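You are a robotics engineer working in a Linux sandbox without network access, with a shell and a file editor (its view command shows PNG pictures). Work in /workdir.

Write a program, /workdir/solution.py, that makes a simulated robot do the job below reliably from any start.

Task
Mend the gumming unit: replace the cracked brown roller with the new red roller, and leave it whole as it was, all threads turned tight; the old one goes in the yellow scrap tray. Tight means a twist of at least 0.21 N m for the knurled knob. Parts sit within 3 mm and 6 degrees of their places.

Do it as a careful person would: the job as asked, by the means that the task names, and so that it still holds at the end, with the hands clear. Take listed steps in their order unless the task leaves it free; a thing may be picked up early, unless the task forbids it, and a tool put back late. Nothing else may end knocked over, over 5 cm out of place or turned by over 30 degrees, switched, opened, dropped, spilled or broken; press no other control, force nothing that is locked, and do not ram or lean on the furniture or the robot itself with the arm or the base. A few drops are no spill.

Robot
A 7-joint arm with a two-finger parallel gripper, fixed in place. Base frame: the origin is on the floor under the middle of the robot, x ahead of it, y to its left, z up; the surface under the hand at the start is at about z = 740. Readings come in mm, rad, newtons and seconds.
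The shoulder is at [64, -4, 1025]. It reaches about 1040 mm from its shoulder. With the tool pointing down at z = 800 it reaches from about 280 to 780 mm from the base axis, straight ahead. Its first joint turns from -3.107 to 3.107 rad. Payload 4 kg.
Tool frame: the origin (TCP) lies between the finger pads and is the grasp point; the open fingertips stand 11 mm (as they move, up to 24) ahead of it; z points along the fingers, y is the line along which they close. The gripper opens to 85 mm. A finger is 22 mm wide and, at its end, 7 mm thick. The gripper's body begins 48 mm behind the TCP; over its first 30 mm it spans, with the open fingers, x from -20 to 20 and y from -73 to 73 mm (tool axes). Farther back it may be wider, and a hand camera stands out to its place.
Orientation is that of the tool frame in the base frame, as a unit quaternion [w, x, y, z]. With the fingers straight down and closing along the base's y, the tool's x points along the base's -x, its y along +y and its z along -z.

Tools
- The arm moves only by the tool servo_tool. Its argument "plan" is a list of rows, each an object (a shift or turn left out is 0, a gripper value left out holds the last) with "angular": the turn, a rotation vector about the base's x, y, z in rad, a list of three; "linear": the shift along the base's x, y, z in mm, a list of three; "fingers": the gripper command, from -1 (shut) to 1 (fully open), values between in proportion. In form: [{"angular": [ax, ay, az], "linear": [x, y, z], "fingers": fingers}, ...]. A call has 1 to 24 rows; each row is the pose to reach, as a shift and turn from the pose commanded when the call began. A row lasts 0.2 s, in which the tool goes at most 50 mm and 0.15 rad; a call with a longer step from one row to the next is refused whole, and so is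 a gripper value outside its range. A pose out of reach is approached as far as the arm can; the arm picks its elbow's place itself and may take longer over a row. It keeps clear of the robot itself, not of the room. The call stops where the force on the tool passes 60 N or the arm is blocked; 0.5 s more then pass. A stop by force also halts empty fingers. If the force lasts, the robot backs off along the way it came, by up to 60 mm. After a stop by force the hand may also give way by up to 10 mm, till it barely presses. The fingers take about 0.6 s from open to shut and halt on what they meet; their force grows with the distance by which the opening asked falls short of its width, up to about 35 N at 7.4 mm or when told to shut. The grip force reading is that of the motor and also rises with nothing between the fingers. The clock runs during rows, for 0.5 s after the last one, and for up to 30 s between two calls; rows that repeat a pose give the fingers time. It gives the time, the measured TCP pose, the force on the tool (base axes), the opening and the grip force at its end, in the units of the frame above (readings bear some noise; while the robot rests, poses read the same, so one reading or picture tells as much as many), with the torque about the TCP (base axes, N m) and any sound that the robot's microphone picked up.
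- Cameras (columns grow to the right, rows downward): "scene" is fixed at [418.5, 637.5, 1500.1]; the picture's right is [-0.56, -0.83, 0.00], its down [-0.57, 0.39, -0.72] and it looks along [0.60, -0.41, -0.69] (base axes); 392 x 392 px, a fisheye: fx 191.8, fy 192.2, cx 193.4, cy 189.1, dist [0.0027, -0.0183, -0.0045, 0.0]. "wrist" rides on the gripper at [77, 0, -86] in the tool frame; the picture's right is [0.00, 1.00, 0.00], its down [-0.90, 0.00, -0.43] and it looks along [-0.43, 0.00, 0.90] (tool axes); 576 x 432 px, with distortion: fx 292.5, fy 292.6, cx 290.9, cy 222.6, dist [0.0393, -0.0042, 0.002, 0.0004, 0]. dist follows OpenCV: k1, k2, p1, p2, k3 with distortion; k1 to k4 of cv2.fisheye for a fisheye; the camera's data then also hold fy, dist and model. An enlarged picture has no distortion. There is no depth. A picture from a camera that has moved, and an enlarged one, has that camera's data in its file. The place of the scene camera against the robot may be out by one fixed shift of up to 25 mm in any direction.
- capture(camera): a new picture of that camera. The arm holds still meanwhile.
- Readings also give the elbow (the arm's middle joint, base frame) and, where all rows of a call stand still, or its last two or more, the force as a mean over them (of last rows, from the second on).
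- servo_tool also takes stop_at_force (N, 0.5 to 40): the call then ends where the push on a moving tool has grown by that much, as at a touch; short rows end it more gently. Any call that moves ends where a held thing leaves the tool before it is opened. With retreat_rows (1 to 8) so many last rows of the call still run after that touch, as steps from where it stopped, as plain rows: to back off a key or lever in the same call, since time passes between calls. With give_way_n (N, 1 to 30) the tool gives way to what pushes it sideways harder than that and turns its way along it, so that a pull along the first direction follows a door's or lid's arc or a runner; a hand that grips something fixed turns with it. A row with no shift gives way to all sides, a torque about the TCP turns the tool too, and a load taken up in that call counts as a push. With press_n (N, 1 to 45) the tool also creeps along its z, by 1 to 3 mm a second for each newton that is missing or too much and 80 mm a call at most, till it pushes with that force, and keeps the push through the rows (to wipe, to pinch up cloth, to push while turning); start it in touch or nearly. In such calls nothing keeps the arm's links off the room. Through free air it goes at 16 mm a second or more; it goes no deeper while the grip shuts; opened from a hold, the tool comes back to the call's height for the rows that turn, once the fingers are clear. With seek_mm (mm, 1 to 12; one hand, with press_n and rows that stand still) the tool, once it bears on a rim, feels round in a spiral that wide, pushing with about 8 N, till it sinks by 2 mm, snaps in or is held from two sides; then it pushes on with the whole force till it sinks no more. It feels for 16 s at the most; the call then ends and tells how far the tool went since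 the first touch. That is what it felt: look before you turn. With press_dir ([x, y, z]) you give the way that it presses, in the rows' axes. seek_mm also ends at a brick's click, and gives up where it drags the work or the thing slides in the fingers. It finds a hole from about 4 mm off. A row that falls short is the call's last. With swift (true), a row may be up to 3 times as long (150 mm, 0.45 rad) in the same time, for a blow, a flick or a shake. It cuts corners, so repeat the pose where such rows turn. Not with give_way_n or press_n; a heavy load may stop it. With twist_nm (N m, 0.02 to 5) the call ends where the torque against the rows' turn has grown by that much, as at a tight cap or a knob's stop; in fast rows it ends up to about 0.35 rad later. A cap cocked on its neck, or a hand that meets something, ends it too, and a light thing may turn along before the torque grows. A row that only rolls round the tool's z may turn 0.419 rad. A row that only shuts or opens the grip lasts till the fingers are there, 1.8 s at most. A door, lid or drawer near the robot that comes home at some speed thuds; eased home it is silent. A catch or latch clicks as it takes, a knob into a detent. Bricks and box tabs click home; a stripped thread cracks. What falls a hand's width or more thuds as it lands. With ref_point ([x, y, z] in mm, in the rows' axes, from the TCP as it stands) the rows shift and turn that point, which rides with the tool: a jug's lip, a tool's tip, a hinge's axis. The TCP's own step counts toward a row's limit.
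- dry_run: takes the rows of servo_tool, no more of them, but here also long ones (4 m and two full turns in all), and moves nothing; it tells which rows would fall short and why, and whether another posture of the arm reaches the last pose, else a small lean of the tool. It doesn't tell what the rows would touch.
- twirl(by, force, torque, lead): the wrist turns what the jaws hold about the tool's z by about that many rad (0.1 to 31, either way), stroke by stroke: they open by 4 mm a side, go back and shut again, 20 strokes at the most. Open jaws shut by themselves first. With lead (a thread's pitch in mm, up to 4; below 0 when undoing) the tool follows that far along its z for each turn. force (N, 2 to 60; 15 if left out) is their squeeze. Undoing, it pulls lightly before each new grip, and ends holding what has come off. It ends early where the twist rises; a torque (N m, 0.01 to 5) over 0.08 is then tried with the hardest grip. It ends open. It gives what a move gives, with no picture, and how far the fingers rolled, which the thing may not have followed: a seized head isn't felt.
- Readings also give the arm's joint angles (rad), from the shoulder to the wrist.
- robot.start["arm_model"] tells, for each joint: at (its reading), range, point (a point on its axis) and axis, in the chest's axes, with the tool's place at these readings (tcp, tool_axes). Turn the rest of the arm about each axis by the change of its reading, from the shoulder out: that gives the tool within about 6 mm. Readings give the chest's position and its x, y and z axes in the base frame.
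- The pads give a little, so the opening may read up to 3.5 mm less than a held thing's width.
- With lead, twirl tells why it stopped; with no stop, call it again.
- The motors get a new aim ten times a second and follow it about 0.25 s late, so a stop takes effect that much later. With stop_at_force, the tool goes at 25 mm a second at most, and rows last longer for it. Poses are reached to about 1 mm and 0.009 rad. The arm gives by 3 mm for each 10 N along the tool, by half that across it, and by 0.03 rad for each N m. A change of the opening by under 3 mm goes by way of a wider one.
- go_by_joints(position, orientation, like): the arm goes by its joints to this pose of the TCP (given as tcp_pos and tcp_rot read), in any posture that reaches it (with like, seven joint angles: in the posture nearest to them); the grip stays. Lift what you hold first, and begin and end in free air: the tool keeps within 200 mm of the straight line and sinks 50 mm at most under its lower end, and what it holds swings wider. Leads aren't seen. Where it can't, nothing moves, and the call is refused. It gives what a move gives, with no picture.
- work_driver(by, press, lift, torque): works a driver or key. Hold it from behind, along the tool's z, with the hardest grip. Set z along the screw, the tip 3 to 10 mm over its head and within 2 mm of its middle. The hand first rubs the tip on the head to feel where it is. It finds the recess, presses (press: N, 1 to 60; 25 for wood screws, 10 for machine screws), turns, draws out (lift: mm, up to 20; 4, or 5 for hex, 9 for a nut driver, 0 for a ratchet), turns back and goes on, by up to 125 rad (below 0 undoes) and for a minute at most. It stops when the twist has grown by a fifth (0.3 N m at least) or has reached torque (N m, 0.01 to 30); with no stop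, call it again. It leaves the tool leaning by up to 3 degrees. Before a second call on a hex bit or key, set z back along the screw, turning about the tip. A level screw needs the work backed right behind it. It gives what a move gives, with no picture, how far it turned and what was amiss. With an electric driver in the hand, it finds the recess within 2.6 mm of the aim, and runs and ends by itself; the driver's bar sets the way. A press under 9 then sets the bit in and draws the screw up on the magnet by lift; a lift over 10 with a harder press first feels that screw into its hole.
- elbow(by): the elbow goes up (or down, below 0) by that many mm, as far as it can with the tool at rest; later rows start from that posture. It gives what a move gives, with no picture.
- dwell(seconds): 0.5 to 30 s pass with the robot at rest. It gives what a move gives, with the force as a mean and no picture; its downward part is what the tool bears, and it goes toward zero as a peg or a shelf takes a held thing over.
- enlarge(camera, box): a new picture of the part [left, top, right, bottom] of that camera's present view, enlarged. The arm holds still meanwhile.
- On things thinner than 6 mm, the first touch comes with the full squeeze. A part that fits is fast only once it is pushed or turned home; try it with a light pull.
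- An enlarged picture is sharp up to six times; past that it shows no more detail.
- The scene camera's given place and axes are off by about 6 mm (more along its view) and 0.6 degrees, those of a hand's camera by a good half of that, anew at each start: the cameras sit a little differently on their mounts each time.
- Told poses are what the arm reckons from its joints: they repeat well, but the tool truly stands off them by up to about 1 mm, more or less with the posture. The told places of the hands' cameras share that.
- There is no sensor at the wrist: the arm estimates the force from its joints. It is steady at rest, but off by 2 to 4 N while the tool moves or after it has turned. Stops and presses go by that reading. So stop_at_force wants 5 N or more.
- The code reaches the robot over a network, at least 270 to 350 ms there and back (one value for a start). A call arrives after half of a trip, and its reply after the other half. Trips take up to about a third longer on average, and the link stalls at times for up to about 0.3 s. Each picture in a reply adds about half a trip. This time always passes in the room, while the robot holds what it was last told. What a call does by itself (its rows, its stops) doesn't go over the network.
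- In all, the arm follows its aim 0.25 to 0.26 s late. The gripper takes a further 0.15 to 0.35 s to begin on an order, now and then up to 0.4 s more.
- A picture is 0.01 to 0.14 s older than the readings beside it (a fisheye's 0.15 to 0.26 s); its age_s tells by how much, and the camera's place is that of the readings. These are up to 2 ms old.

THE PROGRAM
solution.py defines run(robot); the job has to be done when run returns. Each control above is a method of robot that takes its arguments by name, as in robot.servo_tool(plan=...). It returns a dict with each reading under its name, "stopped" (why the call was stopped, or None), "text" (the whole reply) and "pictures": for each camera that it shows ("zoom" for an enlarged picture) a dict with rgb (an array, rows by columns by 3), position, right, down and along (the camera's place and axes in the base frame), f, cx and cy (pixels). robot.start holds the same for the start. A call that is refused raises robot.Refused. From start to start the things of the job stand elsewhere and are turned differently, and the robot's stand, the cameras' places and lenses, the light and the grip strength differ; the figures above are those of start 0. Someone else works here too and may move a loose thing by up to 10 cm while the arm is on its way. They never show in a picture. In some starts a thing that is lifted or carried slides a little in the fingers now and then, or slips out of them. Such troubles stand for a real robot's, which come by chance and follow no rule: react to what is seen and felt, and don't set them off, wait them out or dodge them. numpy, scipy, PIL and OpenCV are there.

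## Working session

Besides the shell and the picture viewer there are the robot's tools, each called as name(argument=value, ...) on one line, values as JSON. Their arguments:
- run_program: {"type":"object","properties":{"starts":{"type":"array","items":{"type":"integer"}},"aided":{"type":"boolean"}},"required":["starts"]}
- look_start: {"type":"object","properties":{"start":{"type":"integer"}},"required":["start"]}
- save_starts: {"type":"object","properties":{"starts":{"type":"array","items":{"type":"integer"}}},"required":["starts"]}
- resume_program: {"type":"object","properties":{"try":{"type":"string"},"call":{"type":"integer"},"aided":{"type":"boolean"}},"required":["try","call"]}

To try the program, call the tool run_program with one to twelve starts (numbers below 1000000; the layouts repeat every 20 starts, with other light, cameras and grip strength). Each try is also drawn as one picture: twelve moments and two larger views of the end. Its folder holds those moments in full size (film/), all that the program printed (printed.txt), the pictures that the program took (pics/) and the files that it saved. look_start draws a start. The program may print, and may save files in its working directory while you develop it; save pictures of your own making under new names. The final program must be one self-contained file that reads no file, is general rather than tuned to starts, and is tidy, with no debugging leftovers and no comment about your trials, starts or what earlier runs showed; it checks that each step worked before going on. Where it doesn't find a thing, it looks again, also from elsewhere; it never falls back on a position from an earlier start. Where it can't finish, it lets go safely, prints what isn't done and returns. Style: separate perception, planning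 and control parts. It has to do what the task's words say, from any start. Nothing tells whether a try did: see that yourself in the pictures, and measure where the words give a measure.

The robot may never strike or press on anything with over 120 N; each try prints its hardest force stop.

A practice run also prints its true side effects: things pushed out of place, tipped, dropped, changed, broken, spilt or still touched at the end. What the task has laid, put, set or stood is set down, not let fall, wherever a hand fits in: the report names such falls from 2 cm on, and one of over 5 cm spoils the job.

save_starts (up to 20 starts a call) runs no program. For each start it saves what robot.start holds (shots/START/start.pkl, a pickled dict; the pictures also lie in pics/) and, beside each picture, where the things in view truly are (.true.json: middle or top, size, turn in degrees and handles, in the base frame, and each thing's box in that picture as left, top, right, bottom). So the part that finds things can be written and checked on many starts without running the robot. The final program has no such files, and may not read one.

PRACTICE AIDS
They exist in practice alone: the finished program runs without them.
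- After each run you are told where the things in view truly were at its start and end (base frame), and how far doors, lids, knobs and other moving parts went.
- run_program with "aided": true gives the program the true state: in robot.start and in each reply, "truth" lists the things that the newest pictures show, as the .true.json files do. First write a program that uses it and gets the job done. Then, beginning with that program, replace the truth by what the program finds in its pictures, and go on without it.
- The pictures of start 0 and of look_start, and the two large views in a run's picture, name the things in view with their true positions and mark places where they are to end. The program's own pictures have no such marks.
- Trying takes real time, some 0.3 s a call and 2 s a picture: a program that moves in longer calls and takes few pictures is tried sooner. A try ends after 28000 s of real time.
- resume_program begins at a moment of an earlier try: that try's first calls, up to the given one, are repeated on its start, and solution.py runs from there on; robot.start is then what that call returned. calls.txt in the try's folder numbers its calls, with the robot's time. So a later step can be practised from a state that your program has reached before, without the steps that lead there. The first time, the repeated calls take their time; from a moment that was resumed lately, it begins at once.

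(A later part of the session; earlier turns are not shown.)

```bash
cd /workdir && cat src/p3_planning.py src/p4_control.py
```

```text
# ======================================================================================
# Planning: reach, viewpoints, grasps and free places on the bench
# ======================================================================================

SHOULDER = np.array([60.0, 0.0, 1025.0])
REACH = (275.0, 708.0)          # of the wrist from the shoulder
STROKE = 32.0                   # of the fingertips over a part that is hemmed in; a roller rolls half as far
CRUISE = 165.0                  # TCP over the bench: whatever it holds passes over the unit
ASKEW = 0.6                     # rad between a roller and the unit's long edges as it passes over them


def azimuth_of(point):
    return np.arctan2(point[1] - SHOULDER[1], point[0] - SHOULDER[0])


def wrist_of(tool):
    return tool((0, 0, -WRIST_BACK))


def outward(pose):
    """Of the two directions along the pose's x, the one that points away from the robot."""
    azimuth = azimuth_of(pose.p)
    return azimuth + wrap(2 * (pose.yaw - azimuth)) / 2


def strain(tool):
    """How awkward a tool pose is for the arm, there and at cruising height above it; infinite out of reach."""
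    spans = [np.linalg.norm(wrist_of(pose) - SHOULDER) for pose in (tool, tool.at_height(BENCH_Z + CRUISE))]
    twist = abs(wrap(heading_of(tool.R) - azimuth_of(wrist_of(tool))))
    margin = min(min(spans) - REACH[0], REACH[1] - max(spans))
    return np.inf if margin < 0 or twist > 2.6 else (twist / 2) ** 2 + 2 * max(0, 1 - margin / 40)


def viewpoint(target, distance, heading, pitch, above_axis=0.25):
    """The tool pose that shows the target from a distance, above the picture's middle and so clear of the fingers."""
    R = stance(heading, pitch)
    sight = CAMERA_MOUNT((0, -distance * np.sin(above_axis), distance * np.cos(above_axis)))
    tool = Pose(np.asarray(target) - R @ sight, R)
    arm = wrist_of(tool) - SHOULDER
    out = np.hypot(*arm[:2])
    allowed = np.clip(out, REACH[0], np.sqrt((REACH[1] - 15) ** 2 - arm[2] ** 2))
    return tool.shifted(np.r_[arm[:2] * (allowed / out - 1), 0])


def sweep_view(azimuth):
    return Pose(SHOULDER + (470 * np.cos(azimuth), 470 * np.sin(azimuth), 135), stance(azimuth, 0.4))


def survey_view(frame):
    return viewpoint(Pose.level(frame.p, outward(frame))((-50, 0, 0)), 520, outward(frame), 0.3, 0.12)


def lookouts(centre, azimuth):
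    """Wide views: of the bench round the centre, if there is one, and then of all the bench within reach."""
    if centre is not None:
        around = Pose.level((*centre[:2], BENCH_Z), azimuth_of(centre))
        for shift, distance in (((0, 0), 400), ((-70, 0), 520), ((0, 200), 450), ((0, -200), 450)):
            yield viewpoint(around((*shift, 0)), distance, around.yaw, 0.3, 0.15)
    for angle in np.array([0, 0.65, 1.3, -0.65, -1.3]) * (1 if azimuth > 0 else -1):
        yield sweep_view(angle)


def calibration_views(frame):
    """Tool poses that show the unit from three sides and each of its ends from near by, with the span to be shown."""
    ahead = outward(frame)
    views = [((0, 0, 80), 300, -1.57, 0.0), ((0, -CHEEK_Y, 90), 180, 0, 0.3), ((0, 0, 80), 280, 0, 0.0),
             ((0, CHEEK_Y, 90), 180, 0, 0.0), ((0, 0, 80), 300, 1.57, 0.3)]
    return [(viewpoint(frame(target), distance, ahead + heading, pitch), frame(target), 200 if distance > 200 else 65)
            for target, distance, heading, pitch in views]


def inspection_views(point):
    """Tool poses that show a point slantwise from the left and from the right."""
    distance = 400 - 0.6 * (point[2] - BENCH_Z)
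    return [viewpoint(point, distance, azimuth_of(point) + side * 1.1, 0.0, 0.05) for side in SIDES]


def in_work_area(frame, point):
    """Whether a point is on the unit's side of the robot, and not far behind the unit or out of reach."""
    ahead = Pose.level(frame.p, outward(frame))
    depth = ahead.local(point)[0]
    return ahead.local(SHOULDER)[0] + 180 < depth < 190 and np.linalg.norm((point - SHOULDER)[:2]) < 850


def hand_clears(tool, opening, obstacles, margin):
    body = Body(hand(opening), tool)
    wire = body.wire()
    near = [obstacle for obstacle in obstacles if np.linalg.norm(obstacle.pose.p - tool.p) < 450]
    return all(min(obstacle.distance(wire).min(), body.distance(obstacle.wire()).min()) >= margin for obstacle in near)


def low_points(grasp, tool):
    """Those points of the open hand that come near the bench, in the axes of the thing that it takes there."""
    points = Body(hand(grasp.opening), tool).wire()[::5]
    return points[points[:, 2] < 42]


def crowding(tool, opening, room_at):
    """0 where the open fingertips come down on bare bench; else 1, and as much again for the share that does not."""
    points = [(x, side * (opening / 2 + y), fingertip(opening)) for x in (-11, 0, 11) for y in (0, 8) for side in SIDES]
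    covered = room_at(tool(points)) == 0
    return covered.any() + covered.mean()


def choose_grasp(scene, part, grasps, target=None, room_at=None):
    """The grasp that suits where the part is and the target, if any, and keeps the part's way round; or None."""
    source, obstacles = scene.pose_of(part), scene.others(part)

    def cost(grasp):
        tool = source @ grasp.pose
        arrivals = (strain(target.turned(yaw) @ grasp.after) + (yaw != 0) for yaw in part.kind.turns) if target else [0]
        doubt = sum(0.5 * (miss is grasp) + (np.linalg.norm(miss.pose.p - grasp.pose.p) < 15) for miss in part.missed)
        doubt += crowding(tool, grasp.opening, room_at) if room_at else 0
        return strain(tool) + min(arrivals) + grasp.cost + 5 * doubt

    def has_room(grasp):
        if part.place:
            return grasp in part.kind.plain_grasps
        way_down = ((source @ grasp.pose).raised(height) for height in (0, 22, 58))
        return all(hand_clears(tool, grasp.opening, obstacles, 2) for tool in way_down)

    return next((grasp for grasp in sorted(grasps, key=cost) if cost(grasp) < np.inf and has_room(grasp)), None)


def choose_pluck(scene, part):
    """For a knob that lies close to the unit: a grasp square to the frame, whichever way the knob lies; or None."""
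    if part.kinds[0] is not KNOB_KIND:
        return None
    headings = scene.frame.pose.yaw - part.pose.yaw + np.arange(4) * np.pi / 2
    leans, grasps = [(pitch, 0) for pitch in (0.35, 0.55, 0, -0.35)], []
    for heading, (aside, spare) in product(headings, ((0, 24), (3, 22), (-3, 22))):
        point = Pose.level((0, 0, 13), heading)((0, aside, 0))
        grasps += grasps_at(point, [heading], 17, 3.6, leans, (0, 5, -5), spare, cost=abs(aside), slack=14)
    return choose_grasp(scene, part, grasps)


def choose_tip(scene, part, room_at):
    """A grasp for tipping a fallen part where it lies, or None."""
    body = part.kind.at(part.pose)

    def has_room(grasp):
        points = part.pose(low_points(grasp, grasp.pose))
        return grasp not in part.missed and strain(part.pose @ grasp.pose) < 1.5 \
            and (room_at(points[body.distance(points) > 25]) > 0).all()

    return choose_grasp(scene, part, filter(has_room, part.kind.tips)) if scene.lies_free(part) else None


def choose_roll(scene, part, room_at):
    """For a roller that lies beside something: the shut hand's poses on top of it, and the way to roll it; or None."""
    pose, obstacles = part.pose.levelled(), scene.others(part)
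    top = pose.p + UP * (ROLLER_RADIUS + fingertip(0))
    tool = min((Pose(top, stance(pose.yaw + heading)) for heading in ACROSS), key=strain)
    if pose.p[2] > scene.bench + ROLLER_RADIUS + 4 or strain(tool) == np.inf or not hand_clears(tool, 0, obstacles, 2):
        return None
    options = []
    for side in SIDES:
        way = side * pose.R[:, 1]
        room = room_at(pose([(x, side * 65, 0) for x in range(-100, 101, 25)]))
        outline = part.kind.at(pose.shifted(STROKE * way)).wire()
        if (room > 0).mean() > 0.7 and all(body.distance(outline).min() > 5 for body in obstacles):
            options.append((room.mean(), [tool.shifted(share * STROKE * way) for share in (-0.25, 0.25)], way))
    return max(options, key=lambda option: option[0])[1:] if options else None


def choose_drag(scene, part):
    """For a part that lies close to a cheek: the shut hand's pose on top of it, and the way to drag it; or None."""
    frame, outline, obstacles = scene.frame.pose, part.kind.at(part.pose).wire(), scene.others(part)
    top = outline[outline[:, 2] > outline[:, 2].max() - 1].mean(axis=0)
    y = frame.local(top)[1]
    way = frame.R[:, 1] * np.sign(y - np.sign(y) * CHEEK_Y)
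    for pitch in (0.35, 0.55, 0.75, -0.35, -0.55):
        corner = Pose(top + 5 * way, stance(outward(frame), pitch))
        tool = corner @ Pose((11 * np.sign(pitch), 0, -fingertip(0)))
        path = [tool.shifted(shift) for shift in (50 * UP, -4 * UP, STROKE * way)]
        if strain(tool) < np.inf and all(hand_clears(pose, 0, obstacles, 2) for pose in path):
            return [tool], way
    return None


def choose_turn(kind, target, grip):
    """The turn about the vertical with which a held part is best set at the target."""
    return min(kind.turns, key=lambda yaw: strain(target.turned(yaw) @ grip.inverse()) + (yaw != 0))


def choose_sway(scene, start, goal):
    """The extra turn that carries a held roller askew: one that falls square on an edge shoots off the bench."""
    if scene.held.kind is not ROLLER_KIND or np.linalg.norm((goal.p - start.p)[:2]) < 40:
        return 0.0
    halfway = (start @ scene.grip).yaw + wrap(heading_of(goal.R) - heading_of(start.R)) / 2
    angle = wrap(2 * (halfway - (scene.frame.pose @ scene.held.seat).yaw)) / 2
    return np.copysign(max(ASKEW - abs(angle), 0), angle)


def choose_spot(scene, part, room_at, grasps):
    """A place on the bare bench where one of the grasps can set the part down and its next step can begin, or None.

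    The keepers go crosswise between the unit and the bench's edge, where they chock a roller that rolls that way.
    """
    kind = grasps[0].tips_to or part.kind
    ahead = Pose.level(scene.frame.pose.p, outward(scene.frame.pose))
    before, aside, turned = part.kinds[0].parking
    side = np.sign(ahead.local(scene.frame.pose(part.seat.p))[1])
    wish = part.spot.p if part.spot else ahead((-before, side * aside, 0))
    kept_free = [other.kind.at(other.spot) for other in scene.parts if other.spot and other is not part]
    taken = scene.others(part) + kept_free
    grid = ahead([(u, v, kind.rest) for u in range(-240, 30, 10) for v in range(-420, 421, 10)])
    uses = [[(tool, grasp.opening, low_points(grasp, tool)) for grasp, tool in choices]
            for choices in ([(g, g.after) for g in grasps], [(g, g.pose) for g in kind.tips or kind.plain_grasps])]

    def usable(pose, tool, opening, low):
        tool = pose @ tool
        return strain(tool) < 1.5 and room_at(pose(low)).min() > 6 and hand_clears(tool, opening, taken, 12)

    options = []
    square = (scene.frame.pose @ part.seat).yaw + turned
    for cost, yaw in ((0, 0), (40, np.pi / 2), (40, -np.pi / 2), (60, np.pi)):
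        pose = Pose.level((0, 0, 0), square + yaw)
        outline = kind.at(pose).wire()[::3]
        for point in grid[room_at(grid[:, None] + outline).min(axis=1) > 28]:
            options.append((np.linalg.norm(point - wish) + cost, pose.shifted(point), outline + point))
    for _, pose, outline in sorted(options, key=lambda option: option[0]):
        if all(body.distance(outline).min() > 32 for body in taken) \
                and all(any(usable(pose, *use) for use in choices) for choices in uses):
            return pose
    return None


# ======================================================================================
# Control: moving the arm and pointing its camera
# ======================================================================================

STILL = np.zeros(3)


class Trouble(Exception):
    """A step did not work."""


class OutOfReach(Trouble):
    """The arm met nothing, but could not get to a pose."""


class NotFound(Trouble):
    """A search of the whole bench has come to nothing."""


class Arm:
    """Absolute moves on top of the robot's relative ones."""

    def __init__(self, robot):
        self.robot, self.reading = robot, robot.start
        self.aim, self.aim_samples = self.pose, 1
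        self.load = 0.0     # the opening at which it holds a part, or 0

    @property
    def pose(self):
        w, x, y, z = self.reading["tcp_rot"]
        return Pose(self.reading["tcp_pos"], Rotation.from_quat([x, y, z, w]).as_matrix())

    @property
    def opening(self):
        return self.reading["gripper_width"]

    @property
    def wrist_joint(self):
        return self.reading["joint angles"][6]

    @property
    def is_wound_up(self):
        """Whether the upper arm has turned so far about itself that the first joint may come to its end."""
        return abs(self.reading["joint angles"][2]) > 1.7

    def forget_aim(self):
        self.aim, self.aim_samples = self.pose, 1

    def servo(self, steps, **options):
        """Runs steps of (shift, turn, opening or None) from the present aim; tells whether they ran to the end."""
        plan = [{"linear": shift.tolist(), "angular": angle.tolist()} for shift, angle, _ in steps]
        for row, (_, _, opening) in zip(plan, steps):
            if opening is not None:
                row["fingers"] = float(np.clip(opening / 42.5 - 1, -1, 1))
        self.reading = self.robot.servo_tool(plan=plan, **options)
        shift, angle, _ = steps[-1]
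        goal = Pose(self.aim.p + shift, turn(angle) @ self.aim.R)
        stopped = self.reading["stopped"]
        arrived = not stopped and np.linalg.norm(goal.p - self.pose.p) < 5 and \
            np.linalg.norm(turn_vector(goal.R @ self.pose.R.T)) < 0.05
        if arrived:
            self.aim = goal
        elif stopped and "row's line" in stopped and np.linalg.norm(shift) > 0 and np.linalg.norm(angle) < 0.02:
            line = shift / np.linalg.norm(shift)
            self.aim = self.aim.shifted(line * ((self.pose.p - self.aim.p) @ line))
        else:
            self.forget_aim()
        if self.load and (self.opening < self.load - 6 or "left the tool" in (stopped or "")):
            self.load = 0.0
            raise Trouble("it slipped out of the fingers")
        return arrived

    def move(self, goal, step=45.0, opening=None, settle=0, sway=0.0, **options):
        """A straight move, turning the way round that the wrist allows; tells whether it arrived.

        Sway is a further turn about the vertical that is made on the first half of the way and undone on the second.
        """
        start = self.aim
        free = azimuth_of(wrist_of(goal)) - azimuth_of(wrist_of(start)) - self.wrist_joint
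        swing = free + wrap(heading_of(goal.R) - heading_of(start.R) - free)
        lean = turn_vector(turn(-UP * swing) @ goal.R @ start.R.T)
        turning = abs(swing) + np.pi * abs(sway) + np.linalg.norm(lean)
        count = int(np.ceil(max(np.linalg.norm(goal.p - start.p) / step, turning / 0.14, 1)))
        path = [Pose(start.p + t * (goal.p - start.p),
                     turn(UP * (swing * t + sway * np.sin(np.pi * t))) @ turn(lean * t) @ start.R)
                for t in np.linspace(0, 1, count + 1)[1:]] + [goal] * settle
        rows = 20 if turning > 2.8 else 24
        for first in range(0, len(path), rows):
            steps = [(pose.p - self.aim.p, turn_vector(pose.R @ self.aim.R.T), opening)
                     for pose in path[first:first + rows]]
            if not self.servo(steps, **options):
                return False
        return True

    def fly(self, goal, opening=None, step=45.0, settle=2, sway=0.0):
        """A move through free air. There the readings also tell where the aim really is."""
        for manner in ((settle, sway), (2, 0.0)):
            if self.move(goal, step, opening, *manner):
                break
            if self.reading["stopped"]:
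                raise Trouble(f"the arm was stopped: {self.reading['stopped']}")
        else:
            raise OutOfReach(f"the arm does not reach {goal.p.round()}")
        if settle:
            self.aim_samples += 1
            gain = 1 / min(self.aim_samples, 3)
            self.aim = Pose(self.aim.p + gain * (self.pose.p - self.aim.p),
                            turn(gain * turn_vector(self.pose.R @ self.aim.R.T)) @ self.aim.R)

    def rise(self):
        if self.aim.p[2] < BENCH_Z + CRUISE - 4:
            self.fly(self.aim.at_height(BENCH_Z + CRUISE), step=30, settle=0)

    def travel(self, goal, opening=None, sway=0.0):
        """Up to cruising height, across or round the robot's body, and down to the goal."""
        self.rise()
        swing = azimuth_of(goal.p) - azimuth_of(self.aim.p)
        if abs(swing) > 1.3:
            self.fly(Pose.level(SHOULDER, swing / 2) @ self.aim.shifted(-SHOULDER), opening, settle=0)
        if goal.p[2] < BENCH_Z + CRUISE - 4:
            self.fly(goal.at_height(BENCH_Z + CRUISE), opening, settle=0)
        self.fly(goal, opening, sway=sway)

    def feel(self, goal, force, step, near=0.0):
        """A slow move that ends at a touch; gives the distance left. A touch farther off than near is tried again."""
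        left = np.inf
        for _ in range(6):
            if self.move(goal, step, stop_at_force=force):
                return 0.0
            before, left = left, float(np.linalg.norm(goal.p - self.pose.p))
            if left < near or before - left < 1.0:
                break
        return left

    def grip(self, opening):
        self.load = 0.0
        self.servo([(STILL, STILL, opening)] * 2)

    def twirl(self, angle, torque):
        """Turns what is between the fingers along its thread; gives how far they rolled and why they stopped."""
        self.load = 0.0
        self.reading = self.robot.twirl(by=angle, force=30, torque=torque, lead=float(np.sign(angle)) * THREAD_PITCH)
        self.forget_aim()
        return abs(float(self.reading["fingers rolled"])), self.reading["stopped"] or ""

    def unwind(self, goal):
        """Goes to the goal with the elbow up and the wrist in the middle of its range."""
        x, y, z, w = (float(v) for v in Rotation.from_matrix(goal.R).as_quat())
        like = [float(azimuth_of(goal.p)), 0.3, 0.0, 1.5, 0.0, 1.2, 0.0]
        for _ in range(2):
            try:
                self.reading = self.robot.go_by_joints(position=goal.p.tolist(), orientation=[w, x, y, z], like=like)
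                return self.forget_aim()
            except self.robot.Refused:
                self.fly(goal)


class Eyes:
    """Points the wrist camera, and keeps the scene up to date with what it shows."""

    def __init__(self, arm, scene):
        self.arm, self.scene = arm, scene
        lens = arm.robot.start["pictures"]["wrist"]
        self.focal, self.centre = lens["f"], np.array([lens["cx"], lens["cy"]])
        self.told_mount, self.mount_error = arm.pose.inverse() @ camera_pose(lens), Pose()
        self.just_found = None      # the thing whose place has been searched out last
        self.room = None            # the map that the last survey gave

    def shoot(self, points=None, margin=0.0):
        """A picture, enlarged to what it shows of the points and a margin round them."""
        low, high = np.zeros(2), PICTURE_SIZE
        if points is not None:
            local = (self.arm.pose @ self.told_mount @ self.mount_error).local(points)
            depth = np.maximum(local[:, 2:], 30)
            pixels, rim = self.centre + self.focal * local[:, :2] / depth, self.focal * margin / depth
            low, high = (np.clip(v, 0, PICTURE_SIZE) for v in ((pixels - rim).min(0), (pixels + rim).max(0)))
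            size = PICTURE_SIZE * np.clip(((high - low) / PICTURE_SIZE).max(), 0.22, 1)
            low = np.clip((low + high - size) / 2, 0, PICTURE_SIZE - size)
            high = low + size
        box = [int(round(v)) for v in (*low, *high)]
        picture = self.arm.robot.enlarge(camera="wrist", box=box)["pictures"]["zoom"]
        told = camera_pose(picture)
        return View(picture, told @ self.mount_error, told @ self.told_mount.inverse(), self.arm.opening)

    def outline(self, thing, around=None, span=np.inf):
        """Points on the thing as it is thought to be, within a span of some point."""
        scene = self.scene
        pose = self.arm.pose @ scene.grip if thing is scene.held else scene.pose_of(thing)
        points = np.vstack([body.wire() for body in placed(scene.model(thing), pose)])
        return points if around is None else points[np.linalg.norm((points - around)[:, :2], axis=1) < span]

    def shoot_seat(self, part):
        """A picture of a part's seat, and of the part in the hand above it."""
        scene = self.scene
        points = self.outline(scene.frame, scene.frame.pose(part.seat.p), 200 if part.kind is ROLLER_KIND else 90)
        return self.shoot(np.vstack([points, self.outline(part)]) if scene.held else points, 8)

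    def update(self, view, thing):
        """Corrects the pose of a thing that is about where it is thought to be; tells whether it is."""
        scene = self.scene
        spread = (3, 2, 2, 0, 0, 0) if thing.place else thing.kind.doubt
        least = FAIR_SUPPORT if thing in (self.just_found, scene.tray) else GOOD_SUPPORT
        fit = measure([view], scene, thing, scene.pose_of(thing), spread, least=least)
        if fit and thing.place:
            thing.place = scene.frame.pose.inverse() @ fit.pose
        elif fit:
            thing.pose = fit.pose
        return bool(fit)

    def update_grip(self, view):
        self.scene.grip = measure_grip(view, self.scene) or self.scene.grip

    def follow(self, part):
        """Looks at a part from where the hand is, and for it if it is not there; tells whether it was there."""
        frame = self.scene.frame
        view = self.shoot_seat(part) if part.place else self.shoot(self.outline(part), 14)
        if part.place and not self.update(view, frame):
            self.search(frame)
        elif not self.update(view, part):
            self.search_part(part)
        else:
            return True
        return False

    def inspect(self, part, sighting):
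        """Looks from two sides at what seemed to be the part; tells whether it is."""
        views = []
        for tool in inspection_views(sighting.p):
            self.arm.travel(tool)
            views.append(self.shoot(part.kinds[0].at(sighting).wire(), 70 if part.kind is ROLLER_KIND else 22))
        found = identify(views, self.scene, part, sighting)
        if found:
            part.kind = found[0]
            self.scene.put(part, found[1])
        return bool(found)

    def look_out(self, thing, tool, refuted):
        """Looks for a thing from one place; tells whether it was found. Sightings refuted twice are passed over."""
        scene = self.scene
        self.arm.travel(tool, None if scene.held else 85)
        poses = sightings(self.shoot(), scene, thing)
        if poses and thing not in scene.parts:
            thing.pose = poses[0]
            return True
        poses = [pose for pose in poses if in_work_area(scene.frame.pose, pose.p)
                 and sum(np.linalg.norm(pose.p - point) < 15 for point in refuted) < 2]
        for pose in poses[:4]:
            refuted.append(pose.p)
            if self.inspect(thing, pose):
                return True
        return False

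    def search(self, thing, first=None):
        """Looks for a thing from one place after another."""
        arm, scene = self.arm, self.scene
        thing.pose, thing.place = scene.pose_of(thing), None
        known = thing.pose or scene.frame.pose
        tools = lookouts(known.p if known else None, azimuth_of(arm.aim.p))
        if arm.is_wound_up and not scene.held:
            arm.travel(sweep_view(azimuth_of(arm.aim.p)))
            arm.unwind(arm.aim)
        refuted = []
        for tool in [first, *tools] if first else tools:
            with suppress(OutOfReach):
                if self.look_out(thing, tool, refuted):
                    self.just_found = thing
                    return
        raise NotFound(f"the {thing.name} is nowhere to be seen")

    def search_part(self, part):
        """Looks for a part that has fallen or been moved, and first for the unit, which may have moved with it."""
        scene = self.scene
        part.pose, part.place, scene.lost = scene.pose_of(part), None, part
        self.search(scene.frame)
        self.search(part)
        scene.lost = None

    def calibrate(self):
        """Finds the camera's true place on the hand, and the unit's on the bench, from views all round the unit."""
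        scene = self.scene
        views = []
        for tool, target, span in calibration_views(scene.frame.pose):
            self.arm.travel(tool)
            views.append(self.shoot(self.outline(scene.frame, target, span), 14))
        model, pose, error = scene.model(scene.frame), scene.frame.pose.at_height(BENCH_Z), self.mount_error
        for share in (1, 0.3):
            fit = fit_edges(views, model, pose, share * np.array((9, 9, 0.8, 0, 0, 0.02)),
                            mount_spread=share * np.array((5, 5, 10, 0.012, 0.012, 0.012)))
            pose, error = fit.pose, error @ fit.mount_shift
            for view in views:
                view.camera = view.camera @ fit.mount_shift
        if fit.support < GOOD_SUPPORT:
            raise Trouble("the views of the unit do not agree")
        scene.frame.pose, scene.bench, self.mount_error = pose, pose.p[2], error

    def room_round(self, part):
        """Looks straight down on a loose part; gives the map of the room beside it."""
        self.arm.travel(viewpoint(part.pose.p, 420, outward(part.pose), 0.3, 0.14), 85)
        return TopView(self.shoot(), self.scene.bench).room_map()

    def survey(self):
        """Looks over the unit and the bench before it; gives the map of the room there."""
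        scene = self.scene
        self.arm.travel(survey_view(scene.frame.pose), None if scene.held else 85)
        view = self.shoot()
        if not measure([view], scene, scene.frame, scene.frame.pose, (3, 3, 3, 0, 0, 0.01), least=GOOD_SUPPORT):
            self.search(scene.frame, survey_view(scene.frame.pose))
            self.arm.travel(survey_view(scene.frame.pose))
            view = self.shoot()
        self.room = TopView(view, scene.bench, scene.screens(scene.frame, view) if scene.held else ()).room_map()
        return self.room
```

```bash
cd /workdir && cat src/p5_job.py; cat dev/ed.py dev/res.py dev/tail.py
```

```text
# ======================================================================================
# Control: the job, step by step
# ======================================================================================

TWISTS = (0.42,) * 6 + (0.3,) * 4       # N m, for each go at tightening: the wrist's estimate is rough
UNDOING_TWIST = 0.8
SEATED_GAP = 2.5                        # mm over its goal at which a part that bears counts as home
NUDGES = ((0, 0), (0, 0), (1, 0), (-1, 0), (0, 1), (0, -1))     # mm, for each try at a seat


class Job:
    def __init__(self, robot):
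        self.arm, self.scene = Arm(robot), Scene()
        self.eyes = Eyes(self.arm, self.scene)

    # ---- picking up

    def home_in(self, part, grasp):
        """Brings the open hand just over the grasp, looking on the way; tells whether the part was where expected."""
        arm, scene, cruise = self.arm, self.scene, BENCH_Z + CRUISE
        low = max((scene.pose_of(part) @ grasp.pose).p[2] + 44, self.eyes.outline(part)[:, 2].max() + 32)
        arm.travel((scene.pose_of(part) @ grasp.pose).at_height(max(low, cruise)), grasp.opening)
        if not self.eyes.follow(part):
            return False
        if low > cruise - 25:
            return True
        tool = scene.pose_of(part) @ grasp.pose
        arm.fly(tool.at_height(cruise), settle=0)
        arm.fly(tool.at_height(low))
        return self.eyes.follow(part)

    def close_on(self, part, grasp):
        """Goes down from just over the grasp and shuts the fingers; gives the part's pose in the tool's axes."""
        arm = self.arm
        tool = self.scene.pose_of(part) @ grasp.pose
        part.missed.append(grasp)
        arm.fly(tool.at_height(arm.aim.p[2]), settle=0)
        left = arm.feel(tool, force=7, step=5, near=3)
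        if left > 4:
            raise Trouble("the fingers met something on the way down")
        if left:
            arm.move(arm.aim.raised(1.5))
        arm.grip(0)
        if not grasp.width - 4.5 < arm.opening < grasp.width + grasp.slack + 2.5:
            raise Trouble(f"the fingers shut to {arm.opening} mm, not on the part")
        part.missed.clear()
        return grasp.pose.raised(arm.aim.p[2] - tool.p[2]).inverse()

    def lift(self, part, grasp):
        """From just over the grasp: takes hold, undoes a knob from its stud, and lifts the part to cruising height."""
        arm, scene = self.arm, self.scene
        grip = self.close_on(part, grasp)
        if part.place and part.kind is KNOB_KIND:
            self.unscrew()
            grasp = KNOB_KIND.grasps[0]
            grip = Pose(grip.p, grasp.pose.R.T)
        start, source, place = arm.aim, scene.pose_of(part), part.place
        way_out = max(part.kind.entry - place.p[2], 0) + 6 if place else 8
        arm.load, scene.held, scene.grasp, scene.grip = arm.opening, part, grasp, grip
        part.pose, part.place = source, None
        if arm.feel(start.raised(way_out), force=12, step=4) > 1:
            arm.move(start, step=3)
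            scene.held, part.place = None, place
            raise Trouble("it does not come free")
        scene.grip, part.kind = grip @ grasp.tilt, grasp.tips_to or part.kind
        arm.rise()
        if source.tilt > 0.1:
            high = BENCH_Z + CRUISE + (ROLLER_HALF + abs(grasp.pose.p[0])) * np.sin(source.tilt)
            arm.fly(arm.aim.at_height(high), step=30, settle=0)
            arm.fly((source.levelled() @ grip.inverse()).at_height(high), settle=0)

    def stroke(self, starts, way):
        """Rolls or drags a part along under the shut fingertips, with a stroke from each of the starts."""
        arm = self.arm
        arm.travel(starts[0].raised(15), 0)
        for tool in starts:
            arm.fly(tool.raised(8), settle=0)
            if not arm.feel(tool.raised(-6), force=6, step=1.6, near=10):
                break
            arm.fly(arm.aim.raised(-2), settle=0)
            arm.feel(arm.aim.shifted(STROKE * way), force=15, step=4)
            arm.fly(arm.aim.raised(10), settle=0)

    def make_room(self, part):
        """Gets a part out of a place too narrow for a grasp."""
        if part.kind is ROLLER_KIND:
            stroke = choose_roll(self.scene, part, self.eyes.room_round(part))
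        else:
            stroke = choose_drag(self.scene, part)
        part.missed.clear()
        if not stroke:
            raise Trouble("there is no room for the hand")
        self.stroke(*stroke)
        self.eyes.search_part(part)

    def set_right(self, part):
        """Tips a fallen part toward upright, or first takes it where there is room for that."""
        scene, room = self.scene, self.eyes.survey()
        grasp = choose_tip(scene, part, room) or choose_grasp(scene, part, part.kind.grasps) \
            or choose_pluck(scene, part)
        if not grasp:
            return self.make_room(part)
        spot = choose_spot(scene, part, room, [grasp])
        if not spot:
            raise Trouble("there is no room to set it upright")
        if self.home_in(part, grasp):
            self.lift(part, grasp)
            self.set_down(part, None, spot)

    def take(self, part, target):
        """Picks a part up the right way up, with a grasp that suits the target."""
        for _ in range(8):
            room = self.eyes.room_round(part) if part.missed and not part.place else None
            grasp = part.upright and choose_grasp(self.scene, part, part.kind.grasps, target, room)
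            if part.place and not grasp:
                raise Trouble("it is out of reach")
            if part.kind is ROLLER_KIND and not part.place and (not grasp or len(part.missed) > 3):
                self.make_room(part)
            elif not grasp:
                self.set_right(part)
            elif self.home_in(part, grasp):
                return self.lift(part, grasp)
        raise Trouble("it is never where it was seen")

    # ---- setting down

    def align(self, part, base, place):
        """Brings the held part over a place on the base (frame, tray, or None for the bench); gives the part's goal."""
        arm, scene, eyes = self.arm, self.scene, self.eyes

        def goal():
            return base.pose @ place if base else place

        for _ in range(5):
            hover = (goal() @ scene.grip.inverse()).at_height(BENCH_Z + CRUISE)
            arm.travel(hover, sway=choose_sway(scene, arm.aim, hover))
            if base is scene.frame:
                view = eyes.shoot_seat(part)
            else:
                view = eyes.shoot(np.vstack([eyes.outline(thing) for thing in (part, base) if thing]), 12)
            eyes.update_grip(view)
            if base and not eyes.update(view, base):
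                eyes.search(base)
                continue
            error = hover.inverse() @ (goal() @ scene.grip.inverse()).at_height(hover.p[2])
            if base is not scene.frame or np.linalg.norm(error.p) < 2.5 and np.linalg.norm(turn_vector(error.R)) < 0.04:
                return goal()
        raise Trouble("it does not keep still")

    def lower(self, goal, clear, near):
        """Lowers the held part: freely to one height over the goal, then with care, and from the other height gently.

        Gives the height over the goal at which it bears.
        """
        arm = self.arm
        tool = goal @ self.scene.grip.inverse()
        arm.fly(tool.at_height(arm.aim.p[2]), settle=0)
        if arm.aim.p[2] > tool.p[2] + clear:
            arm.fly(tool.raised(clear), step=25)
        blocked = near < clear and arm.feel(tool.raised(near), force=8, step=5)
        for force in () if blocked else (5.5, 11):
            if not arm.feel(tool.raised(-9), force=force, step=1.6, near=np.inf):
                raise Trouble("there is nothing under it")
            if arm.pose.p[2] < tool.p[2] + SEATED_GAP:
                break
        return arm.pose.p[2] - tool.p[2]

    def let_go(self):
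        arm, scene = self.arm, self.scene
        scene.held.pose, scene.held = (arm.pose @ scene.grip).levelled(), None
        arm.grip(scene.grasp.opening)

    def back_off(self):
        self.arm.fly(self.arm.aim.raised(20), step=10, settle=0)

    def set_down(self, part, base, place):
        """Sets the held part on the bench or in the tray, and looks whether it stays."""
        goal = self.align(part, base, place)
        if self.lower(goal, clear=48, near=11) > 10:
            raise Trouble("something lies in its way")
        self.let_go()
        part.pose = part.pose.at_height(goal.p[2])
        self.back_off()
        self.arm.travel(self.arm.aim.at_height(BENCH_Z + CRUISE))
        self.eyes.follow(part)

    def insert(self, part):
        """Lowers the held part into its seat and lets go; a knob comes to rest on the start of its thread."""
        scene = self.scene
        place = part.seat.raised(THREAD_LENGTH if part.kind is KNOB_KIND else 0)
        turned = place.turned(choose_turn(part.kind, scene.frame.pose @ place, scene.grip))
        clear = part.kind.entry - place.p[2] + 4
        for nudge in NUDGES:
            goal = self.align(part, scene.frame, turned.shifted((*nudge, 0)))
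            if scene.has_slid():
                raise Trouble("it has slid in the fingers")
            gap = self.lower(goal, clear, clear)
            if gap < SEATED_GAP:
                self.let_go()
                part.place = place
                return
            self.arm.feel(self.arm.aim.raised(clear - gap), force=12, step=4)
        self.eyes.search(scene.frame)
        raise Trouble("it does not go into its seat")

    # ---- knobs

    def unscrew(self):
        """Undoes the knob between the fingers until it comes off in them."""
        for _ in range(6):
            _, reason = self.arm.twirl(-10 * np.pi, UNDOING_TWIST)
            if "still held" in reason:
                return
        raise Trouble("it does not come off its thread")

    def screw_home(self, knob):
        """Runs the knob between the open fingers down its thread, and tightens it until it gives no more."""
        arm = self.arm
        home = self.scene.frame.pose(knob.seat.p + KNOB_KIND.grasps[0].pose.p)
        height, met_before = min(knob.place.p[2] - knob.seat.p[2], THREAD_LENGTH), False
        for twist in TWISTS:
            arm.fly(Pose(home + UP * max(height, 0), stance(heading_of(arm.aim.R))), settle=0)
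            rolled, reason = arm.twirl(4 * np.pi, twist)
            met = "torque asked" in reason
            if met and met_before and rolled < 1.0:
                knob.place = knob.seat
                return
            height, met_before = height - THREAD_PITCH * rolled / (2 * np.pi), met
        raise Trouble("it does not come tight")

    # ---- steps

    def prepare(self):
        arm, scene, eyes = self.arm, self.scene, self.eyes
        start = sweep_view(np.clip(azimuth_of(arm.aim.p), -1.3, 1.3))
        arm.fly(arm.aim.at_height(start.p[2]), opening=85, settle=0)
        arm.unwind(start)
        eyes.search(scene.frame, start)
        eyes.calibrate()
        for thing in (scene.tray, scene.new):
            eyes.search(thing, survey_view(scene.frame.pose))
        if not choose_grasp(scene, scene.new, ROLLER_KIND.grasps):
            self.make_room(scene.new)
        room = eyes.survey()
        for part in (scene.upper, *scene.keepers, *scene.knobs):
            part.spot = choose_spot(scene, part, room, part.kind.plain_grasps)

    def lay_down(self):
        """Sets whatever is in the hand on the bench. A new survey takes it up high, so the last one is tried first."""
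        scene, eyes = self.scene, self.eyes
        room, eyes.room = eyes.room, None
        spot = room and choose_spot(scene, scene.held, room, [scene.grasp])
        spot = spot or choose_spot(scene, scene.held, eyes.survey(), [scene.grasp])
        if spot is None:
            raise Trouble("there is no room for it on the bench")
        self.set_down(scene.held, None, spot)

    def park(self, part):
        """Takes a part out of the unit and lays it on the bench."""
        scene = self.scene
        if scene.held:
            self.lay_down()
        if not part.upright and not scene.lies_free(part):
            self.set_right(part)
        if not scene.lies_free(part):
            spot = choose_spot(scene, part, self.eyes.survey(), part.kind.plain_grasps)
            if spot is None:
                raise Trouble("there is no room for it on the bench")
            self.take(part, spot)
            self.set_down(part, None, spot.turned(choose_turn(part.kind, spot, scene.grip)))
        if not scene.lies_free(part):
            raise Trouble("it does not lie clear of the unit")
        part.spot = None

    def scrap(self):
        """Puts the old roller in the tray, unless it lies there."""
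        scene, part = self.scene, self.scene.old
        place = Pose((0, 0, TRAY_FLOOR + ROLLER_RADIUS))
        self.eyes.search(scene.tray)
        if not scene.held and not part.place:
            self.eyes.search(part)
        if scene.held or not scene.in_tray(part):
            if not scene.held:
                self.take(part, scene.tray.pose @ place)
            self.set_down(part, scene.tray, place.turned(choose_turn(part.kind, scene.tray.pose @ place, scene.grip)))
        if not scene.in_tray(part):
            raise Trouble("it is not lying in the tray")

    def fit(self, part):
        """Puts a part in its seat, screws it home if it is a knob, and checks that it sits there."""
        scene = self.scene
        on_thread = part.place and part.kind is KNOB_KIND and part.place.p[2] < part.seat.p[2] + THREAD_LENGTH + 2.5
        if on_thread:
            grasp = choose_grasp(scene, part, part.kind.grasps)
            if not grasp or not self.home_in(part, grasp):
                raise Trouble("it has been moved")
            self.close_on(part, grasp)
            self.arm.grip(grasp.opening)
        elif not self.is_seated(part):
            if not scene.held:
                self.take(part, scene.frame.pose @ part.seat)
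            if scene.grasp not in part.kind.plain_grasps:
                self.lay_down()
                self.take(part, scene.frame.pose @ part.seat)
            self.insert(part)
        if part.kind is KNOB_KIND:
            self.screw_home(part)
        self.back_off()
        self.check_seated(part)

    def is_seated(self, part):
        limit = (2.5, 2.5, 1.5 if part.kind is KNOB_KIND else 2.5)
        return bool(part.place) and (np.abs(part.place.p - part.seat.p) < limit).all() and part.place.tilt < 0.08

    def check_seated(self, part):
        for _ in range(3):
            if part.place:
                tool = min((self.scene.pose_of(part) @ grasp.pose for grasp in part.kind.plain_grasps), key=strain)
                self.arm.travel(tool.at_height(max(tool.p[2] + 44, BENCH_Z + CRUISE)))
                if self.eyes.follow(part):
                    break
        if not self.is_seated(part):
            raise Trouble("it does not sit in its place")

    def steps(self):
        scene = self.scene
        outer = (*scene.knobs, *scene.keepers, scene.upper)
        return [("find the unit, the red roller and the tray", self.prepare),
                *((f"take off the {part.name}", partial(self.park, part)) for part in outer),
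                ("put the brown roller in the scrap tray", self.scrap),
                *((f"fit the {part.name}", partial(self.fit, part)) for part in (scene.new, *outer[::-1])),
                ("see that the brown roller is still in the scrap tray", self.scrap)]

    # ---- when a step goes wrong

    def get_clear(self):
        """Notes a part that has fallen, and gets the hand back into free air."""
        arm, scene = self.arm, self.scene
        if scene.held and not arm.load:
            scene.held.pose = (arm.pose @ scene.grip).levelled().at_height(scene.bench)
            scene.held, scene.lost = None, scene.held
        elif not scene.held:
            arm.grip(max(arm.opening + 12, 30))
        arm.rise()

    def recover(self):
        scene = self.scene
        self.get_clear()
        if scene.lost:
            self.eyes.search_part(scene.lost)
        if scene.held and (scene.grasp.tips_to or not scene.held.upright or scene.has_slid()):
            self.lay_down()

    def attempt(self, name, step, tries=10):
        """Tries a step several times; tells whether it was done."""
        spent = 0
        while spent < tries:
            try:
                if spent:
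                    self.recover()
                step()
                return True
            except (Trouble, ValueError, self.arm.robot.Refused) as trouble:
                print(f"{name}: {trouble}")
                spent += 4 if isinstance(trouble, NotFound) else 1
        return False

    def withdraw(self):
        self.scene.lost = None
        self.get_clear()
        if self.scene.held:
            self.lay_down()
        self.arm.move(self.arm.aim.at_height(BENCH_Z + 300))


def run(robot):
    job = Job(robot)
    steps = job.steps()
    while steps and job.attempt(*steps[0]):
        steps.pop(0)
    job.attempt("withdraw", job.withdraw, tries=2)
    print("Not done: " + "; ".join(name for name, _ in steps) if steps else "The unit is mended.")
def sub(f,a,b):
    s=open(f).read(); assert s.count(a)==1,(f,a,s.count(a)); open(f,'w').write(s.replace(a,b))
def cut(f,a,b,new=''):
    s=open(f).read(); i=s.index(a); j=s.index(b,i); open(f,'w').write(s[:i]+new+s[j:])
c='/workdir/src/p4_control.py'; j='/workdir/src/p5_job.py'; g='/workdir/src/p1_geometry.py'; p='/workdir/src/p2_perception.py'; pl='/workdir/src/p3_planning.py'
# usage: res.py RUN call ['settings']
import sys,pickle,base64,os
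os.system('/workdir/build.sh dev "%s"'%(sys.argv[3] if len(sys.argv)>3 else ''))
n=int(sys.argv[2]); S=pickle.load(open('/workdir/runs/%s/states.pkl'%sys.argv[1],'rb'))
open('/workdir/solution.py','a').write('_RESUME=%r\n'%base64.b64encode(pickle.dumps((n,S[n])))); print(S[n]['step'],S[n]['rec'],S[n]['reading']['time'])


# ---- development logging
import pickle as _pk, time as _tm, os as _os, traceback as _tb
np.set_printoptions(precision=2,suppress=True,linewidth=200)
_L=open('log.txt','w'); _V=[]; _T=[0.0]; _truth=[[]]; _J=[None]; _plan=[None]; _rng=[None]; _N=[0]; _S={}; _step=[0]
def _log(*a): _L.write('%6.1f '%_T[0]+' '.join(map(str,a))+'\n'); _L.flush()
def _ps(p): return '%s r%s'%(p.p.round(2),(turn_vector(p.R)*1000).round(0))
class _R:
    def __init__(s,r): s.r=r; s.start=r.start; s.Refused=r.Refused
    def __getattr__(s,n):
        def f(**k):
            j=_J[0]; drop=False; _N[0]+=1
            if n=='servo_tool' and j and j.arm.load and _plan[0] is not None:
                rows=len(k['plan'])
                if _plan[0]<rows:
                    drop=True; i=_plan[0]; _plan[0]=None; pl=[dict(r) for r in k['plan']]; pl=(pl+[dict(pl[-1]) for _ in range(4)])[:min(i+4,24)]
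                    for r in pl[min(i,20):]: r['fingers']=float(min(1,(j.arm.load+8)/42.5-1))
                    k=dict(plan=pl); _log('INJECT drop of',j.scene.held.name,'row',i,'of',rows)
                else: _plan[0]-=rows
            try:
                o=getattr(s.r,n)(**k)
                if drop: _N[0]+=1; o=s.r.servo_tool(plan=[dict(fingers=-1)]*2); o['stopped']='the held thing left the tool'
            except s.Refused as e: _log('REFUSED',n,e); raise
            if 'truth' in o: _truth[0]=o['truth']
            if 'time' in o:
                _T[0]=o['time']
                ex=[x for x in o['text'].split('\n') if x.split(':')[0] not in('time','tcp_pos','tcp_rot','force','moment','gripper_width','grasp_force','joint angles','elbow','chest position','chest axes',"joints allow a turn about the tool's z of") and 'mean force' not in x]
                last=k['plan'][-1] if 'plan' in k else {}
                _log('  >',n[:5],k.get('by',''),k.get('torque',''),len(k.get('plan',[])),np.round(last.get('linear',[]),1),np.round(last.get('angular',[]),2),{a:b for a,b in k.items() if a in('stop_at_force','twist_nm')} or '','->',o['tcp_pos'],'F',o['force'],'Mz',o['moment'][2],'w',o['gripper_width'],'j3/7',o['joint angles'][2],o['joint angles'][6],[x.replace('the force on the tool changed by as much as was asked','TOUCH').split('; the commanded')[0][:150] for x in ex] or '')
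            return o
        return f
_View0=View.__init__
def _vi(s,picture,camera,tool,opening):
    _View0(s,picture,camera,tool,opening); s.id=len(_V)
    _V.append(dict(jpg=cv2.imencode('.jpg',np.asarray(picture['rgb'])[...,::-1],[1,95])[1],f=s.focal,cx=s.centre[0],cy=s.centre[1],cam=(camera.p,camera.R),tool=(tool.p,tool.R),opening=opening,t=_T[0],fits=[],truth=_truth[0]))
View.__init__=_vi
_fit0=fit_edges; _names={id(FRAME):'FRAME',id(ROLLER):'ROLLER',id(KEEPER):'KEEPER',id(KNOB):'KNOB',id(TRAY):'TRAY'}
def fit_edges(views,model,guess,spread,screens=(),mount_spread=(0,)*6):
    f=_fit0(views,model,guess,spread,screens,mount_spread); B=lambda bs:[(_names[id(b.solids)],b.pose.p,b.pose.R) for b in bs]
    for v in views[:2]: _V[v.id]['fits'].append(dict(model=B(model),guess=(guess.p,guess.R),spread=spread,screens=B(screens),pose=(f.pose.p,f.pose.R),support=f.support))
    _log('  fit v%d'%views[0].id,_names[id(model[0].solids)],'up%.0f'%(f.pose.R@model[0].pose.R)[2,2],'sup %.2f'%f.support,'at',f.pose.p,'yaw %.3f'%f.pose.yaw,'d',_ps(guess.inverse()@f.pose),('mount '+_ps(f.mount_shift)) if any(mount_spread) else '')
    return f
def _near(p,name):
    key={'knob':'knob','keeper':'keeper','roller':name}[name.split()[-1]]
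    ts=[t for t in _truth[0] if key in t['name'] and 'centre' in t]
    t=min(ts,key=lambda t:np.linalg.norm(t['centre']-p),default=None)
    return t and (t['centre'],t['yaw'],t.get('tilt'))
def _wrap(cls,name):
    g=getattr(cls,name)
    def f(s,*a,**k):
        _log(name.upper(),*[x.name if isinstance(x,Thing) else x for x in a if isinstance(x,(Thing,str))])
        if name=='attempt': _step[0]=a[0]
        if name in('attempt','recover'): _S[_N[0]]=_dump(s,name=='recover'); _log('STATE',_N[0])
        if name=='lift':
            _J[0]=s; _plan[0]=int(_rng[0].uniform(0,_DROPROWS)) if _rng[0].random()<_DROP.get(a[0].name.split()[-1],0)*(0.3 if len(a[0].__dict__.get('_dropped',[])) else 1) else None
            if _plan[0] is not None: a[0]._dropped=[1]
        if name=='screw_home' and _NOSCREW: s.arm.fly(s.arm.aim.raised(1)); a[0].seat=a[0].place; return
        try: o=g(s,*a,**k)
        except Trouble as e: _log('TROUBLE in',name,e); raise
        if name=='lower': _log('GAP %.2f'%o, s.scene.held.name)
        if name=='align': _log('GRIP',_ps((s.scene.grip@s.scene.grasp.after)),'aim-pose',_ps(s.arm.aim.inverse()@s.arm.pose))
        if name=='check_seated': _log('SEATED',a[0].name,a[0].place.p-a[0].seat.p)
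        if name=='inspect': _log('INSPECTED',o,a[0].name,'kind',a[0].kinds.index(a[0].kind),'seat' if a[0].place else '',o and (a[0].pose.p,round(np.degrees(a[0].pose.yaw)),round(a[0].pose.tilt,2)),'true',_near(a[1].p,a[0].name),'v%d'%(len(_V)-2))
        return o
    setattr(cls,name,f)
for _n in ('attempt','take','lift','make_room','stroke','set_right','lay_down','align','lower','insert','unscrew','screw_home','check_seated','recover'): _wrap(Job,_n)
for _n in ('search','inspect','calibrate','survey'): _wrap(Eyes,_n)
def _dump(j,rec):
    sc,e,P=j.scene,j.eyes,lambda p:p and (p.p,p.R)
    T=[sc.frame,sc.tray,*sc.parts]; I=lambda t:T.index(t) if t else None
    G=[g for k in sc.held.kinds for g in k.grasps+k.tips] if sc.held else []
    return dict(step=_step[0],rec=rec,things=[(t.kinds.index(t.kind),P(t.place),P(t.pose),P(t.spot),P(t.seat)) for t in T],bench=sc.bench,held=I(sc.held),lost=I(sc.lost),grip=P(sc.grip),grasp=(G.index(sc.grasp) if sc.grasp in G else 0) if G else None,
        eyes=(e.focal,e.centre,P(e.told_mount),P(e.mount_error)),aim=P(j.arm.aim),load=j.arm.load,reading={k:v for k,v in j.arm.reading.items() if k not in('pictures','truth','arm_model')})
def _resume(robot,d):
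    j=Job.__new__(Job); robot.start=d['reading']; j.arm,j.scene=Arm(robot),Scene(); j.eyes=e=Eyes.__new__(Eyes); sc=j.scene; P=lambda p:p and Pose(*p)
    T=[sc.frame,sc.tray,*sc.parts]; I=lambda i:None if i is None else T[i]
    for t,(k,*ps) in zip(T,d['things']): t.kind=t.kinds[k]; t.place,t.pose,t.spot,t.seat=map(P,ps)
    sc.bench,sc.held,sc.lost,sc.grip=d['bench'],I(d['held']),I(d['lost']),P(d['grip'])
    if sc.held: sc.grasp=[g for k in sc.held.kinds for g in k.grasps+k.tips][d['grasp']]
    e.arm,e.scene,e.just_found,e.room=j.arm,sc,None,None; e.focal,e.centre=d['eyes'][:2]; e.told_mount,e.mount_error=map(P,d['eyes'][2:]); j.arm.aim,j.arm.load=P(d['aim']),d['load']
    steps=j.steps(); steps=steps[[n for n,_ in steps].index(d['step']):][:_STEPS]
    if d["rec"]: _step[0]=d["step"]; j.attempt(d["step"],j.recover)
    while steps and j.attempt(*steps[0]): steps.pop(0)
    j.attempt('withdraw',j.withdraw,tries=2); print('left:',[n for n,_ in steps])
_run0=run; _RESUME=None; _STEPS=99
def run(robot):
    _rng[0]=np.random.default_rng(int(abs(sum(robot.start.get('tcp_pos',[0]))*10))+_SEED)
    try:
        if _RESUME:
            import base64; _N[0],d=_pk.loads(base64.b64decode(_RESUME)); _resume(_R(robot),d)
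        else: _run0(_R(robot))
    except Exception: _log(_tb.format_exc()); raise
    finally: _pk.dump(_V,open('views.pkl','wb')); _pk.dump(_S,open('states.pkl','wb'))
```

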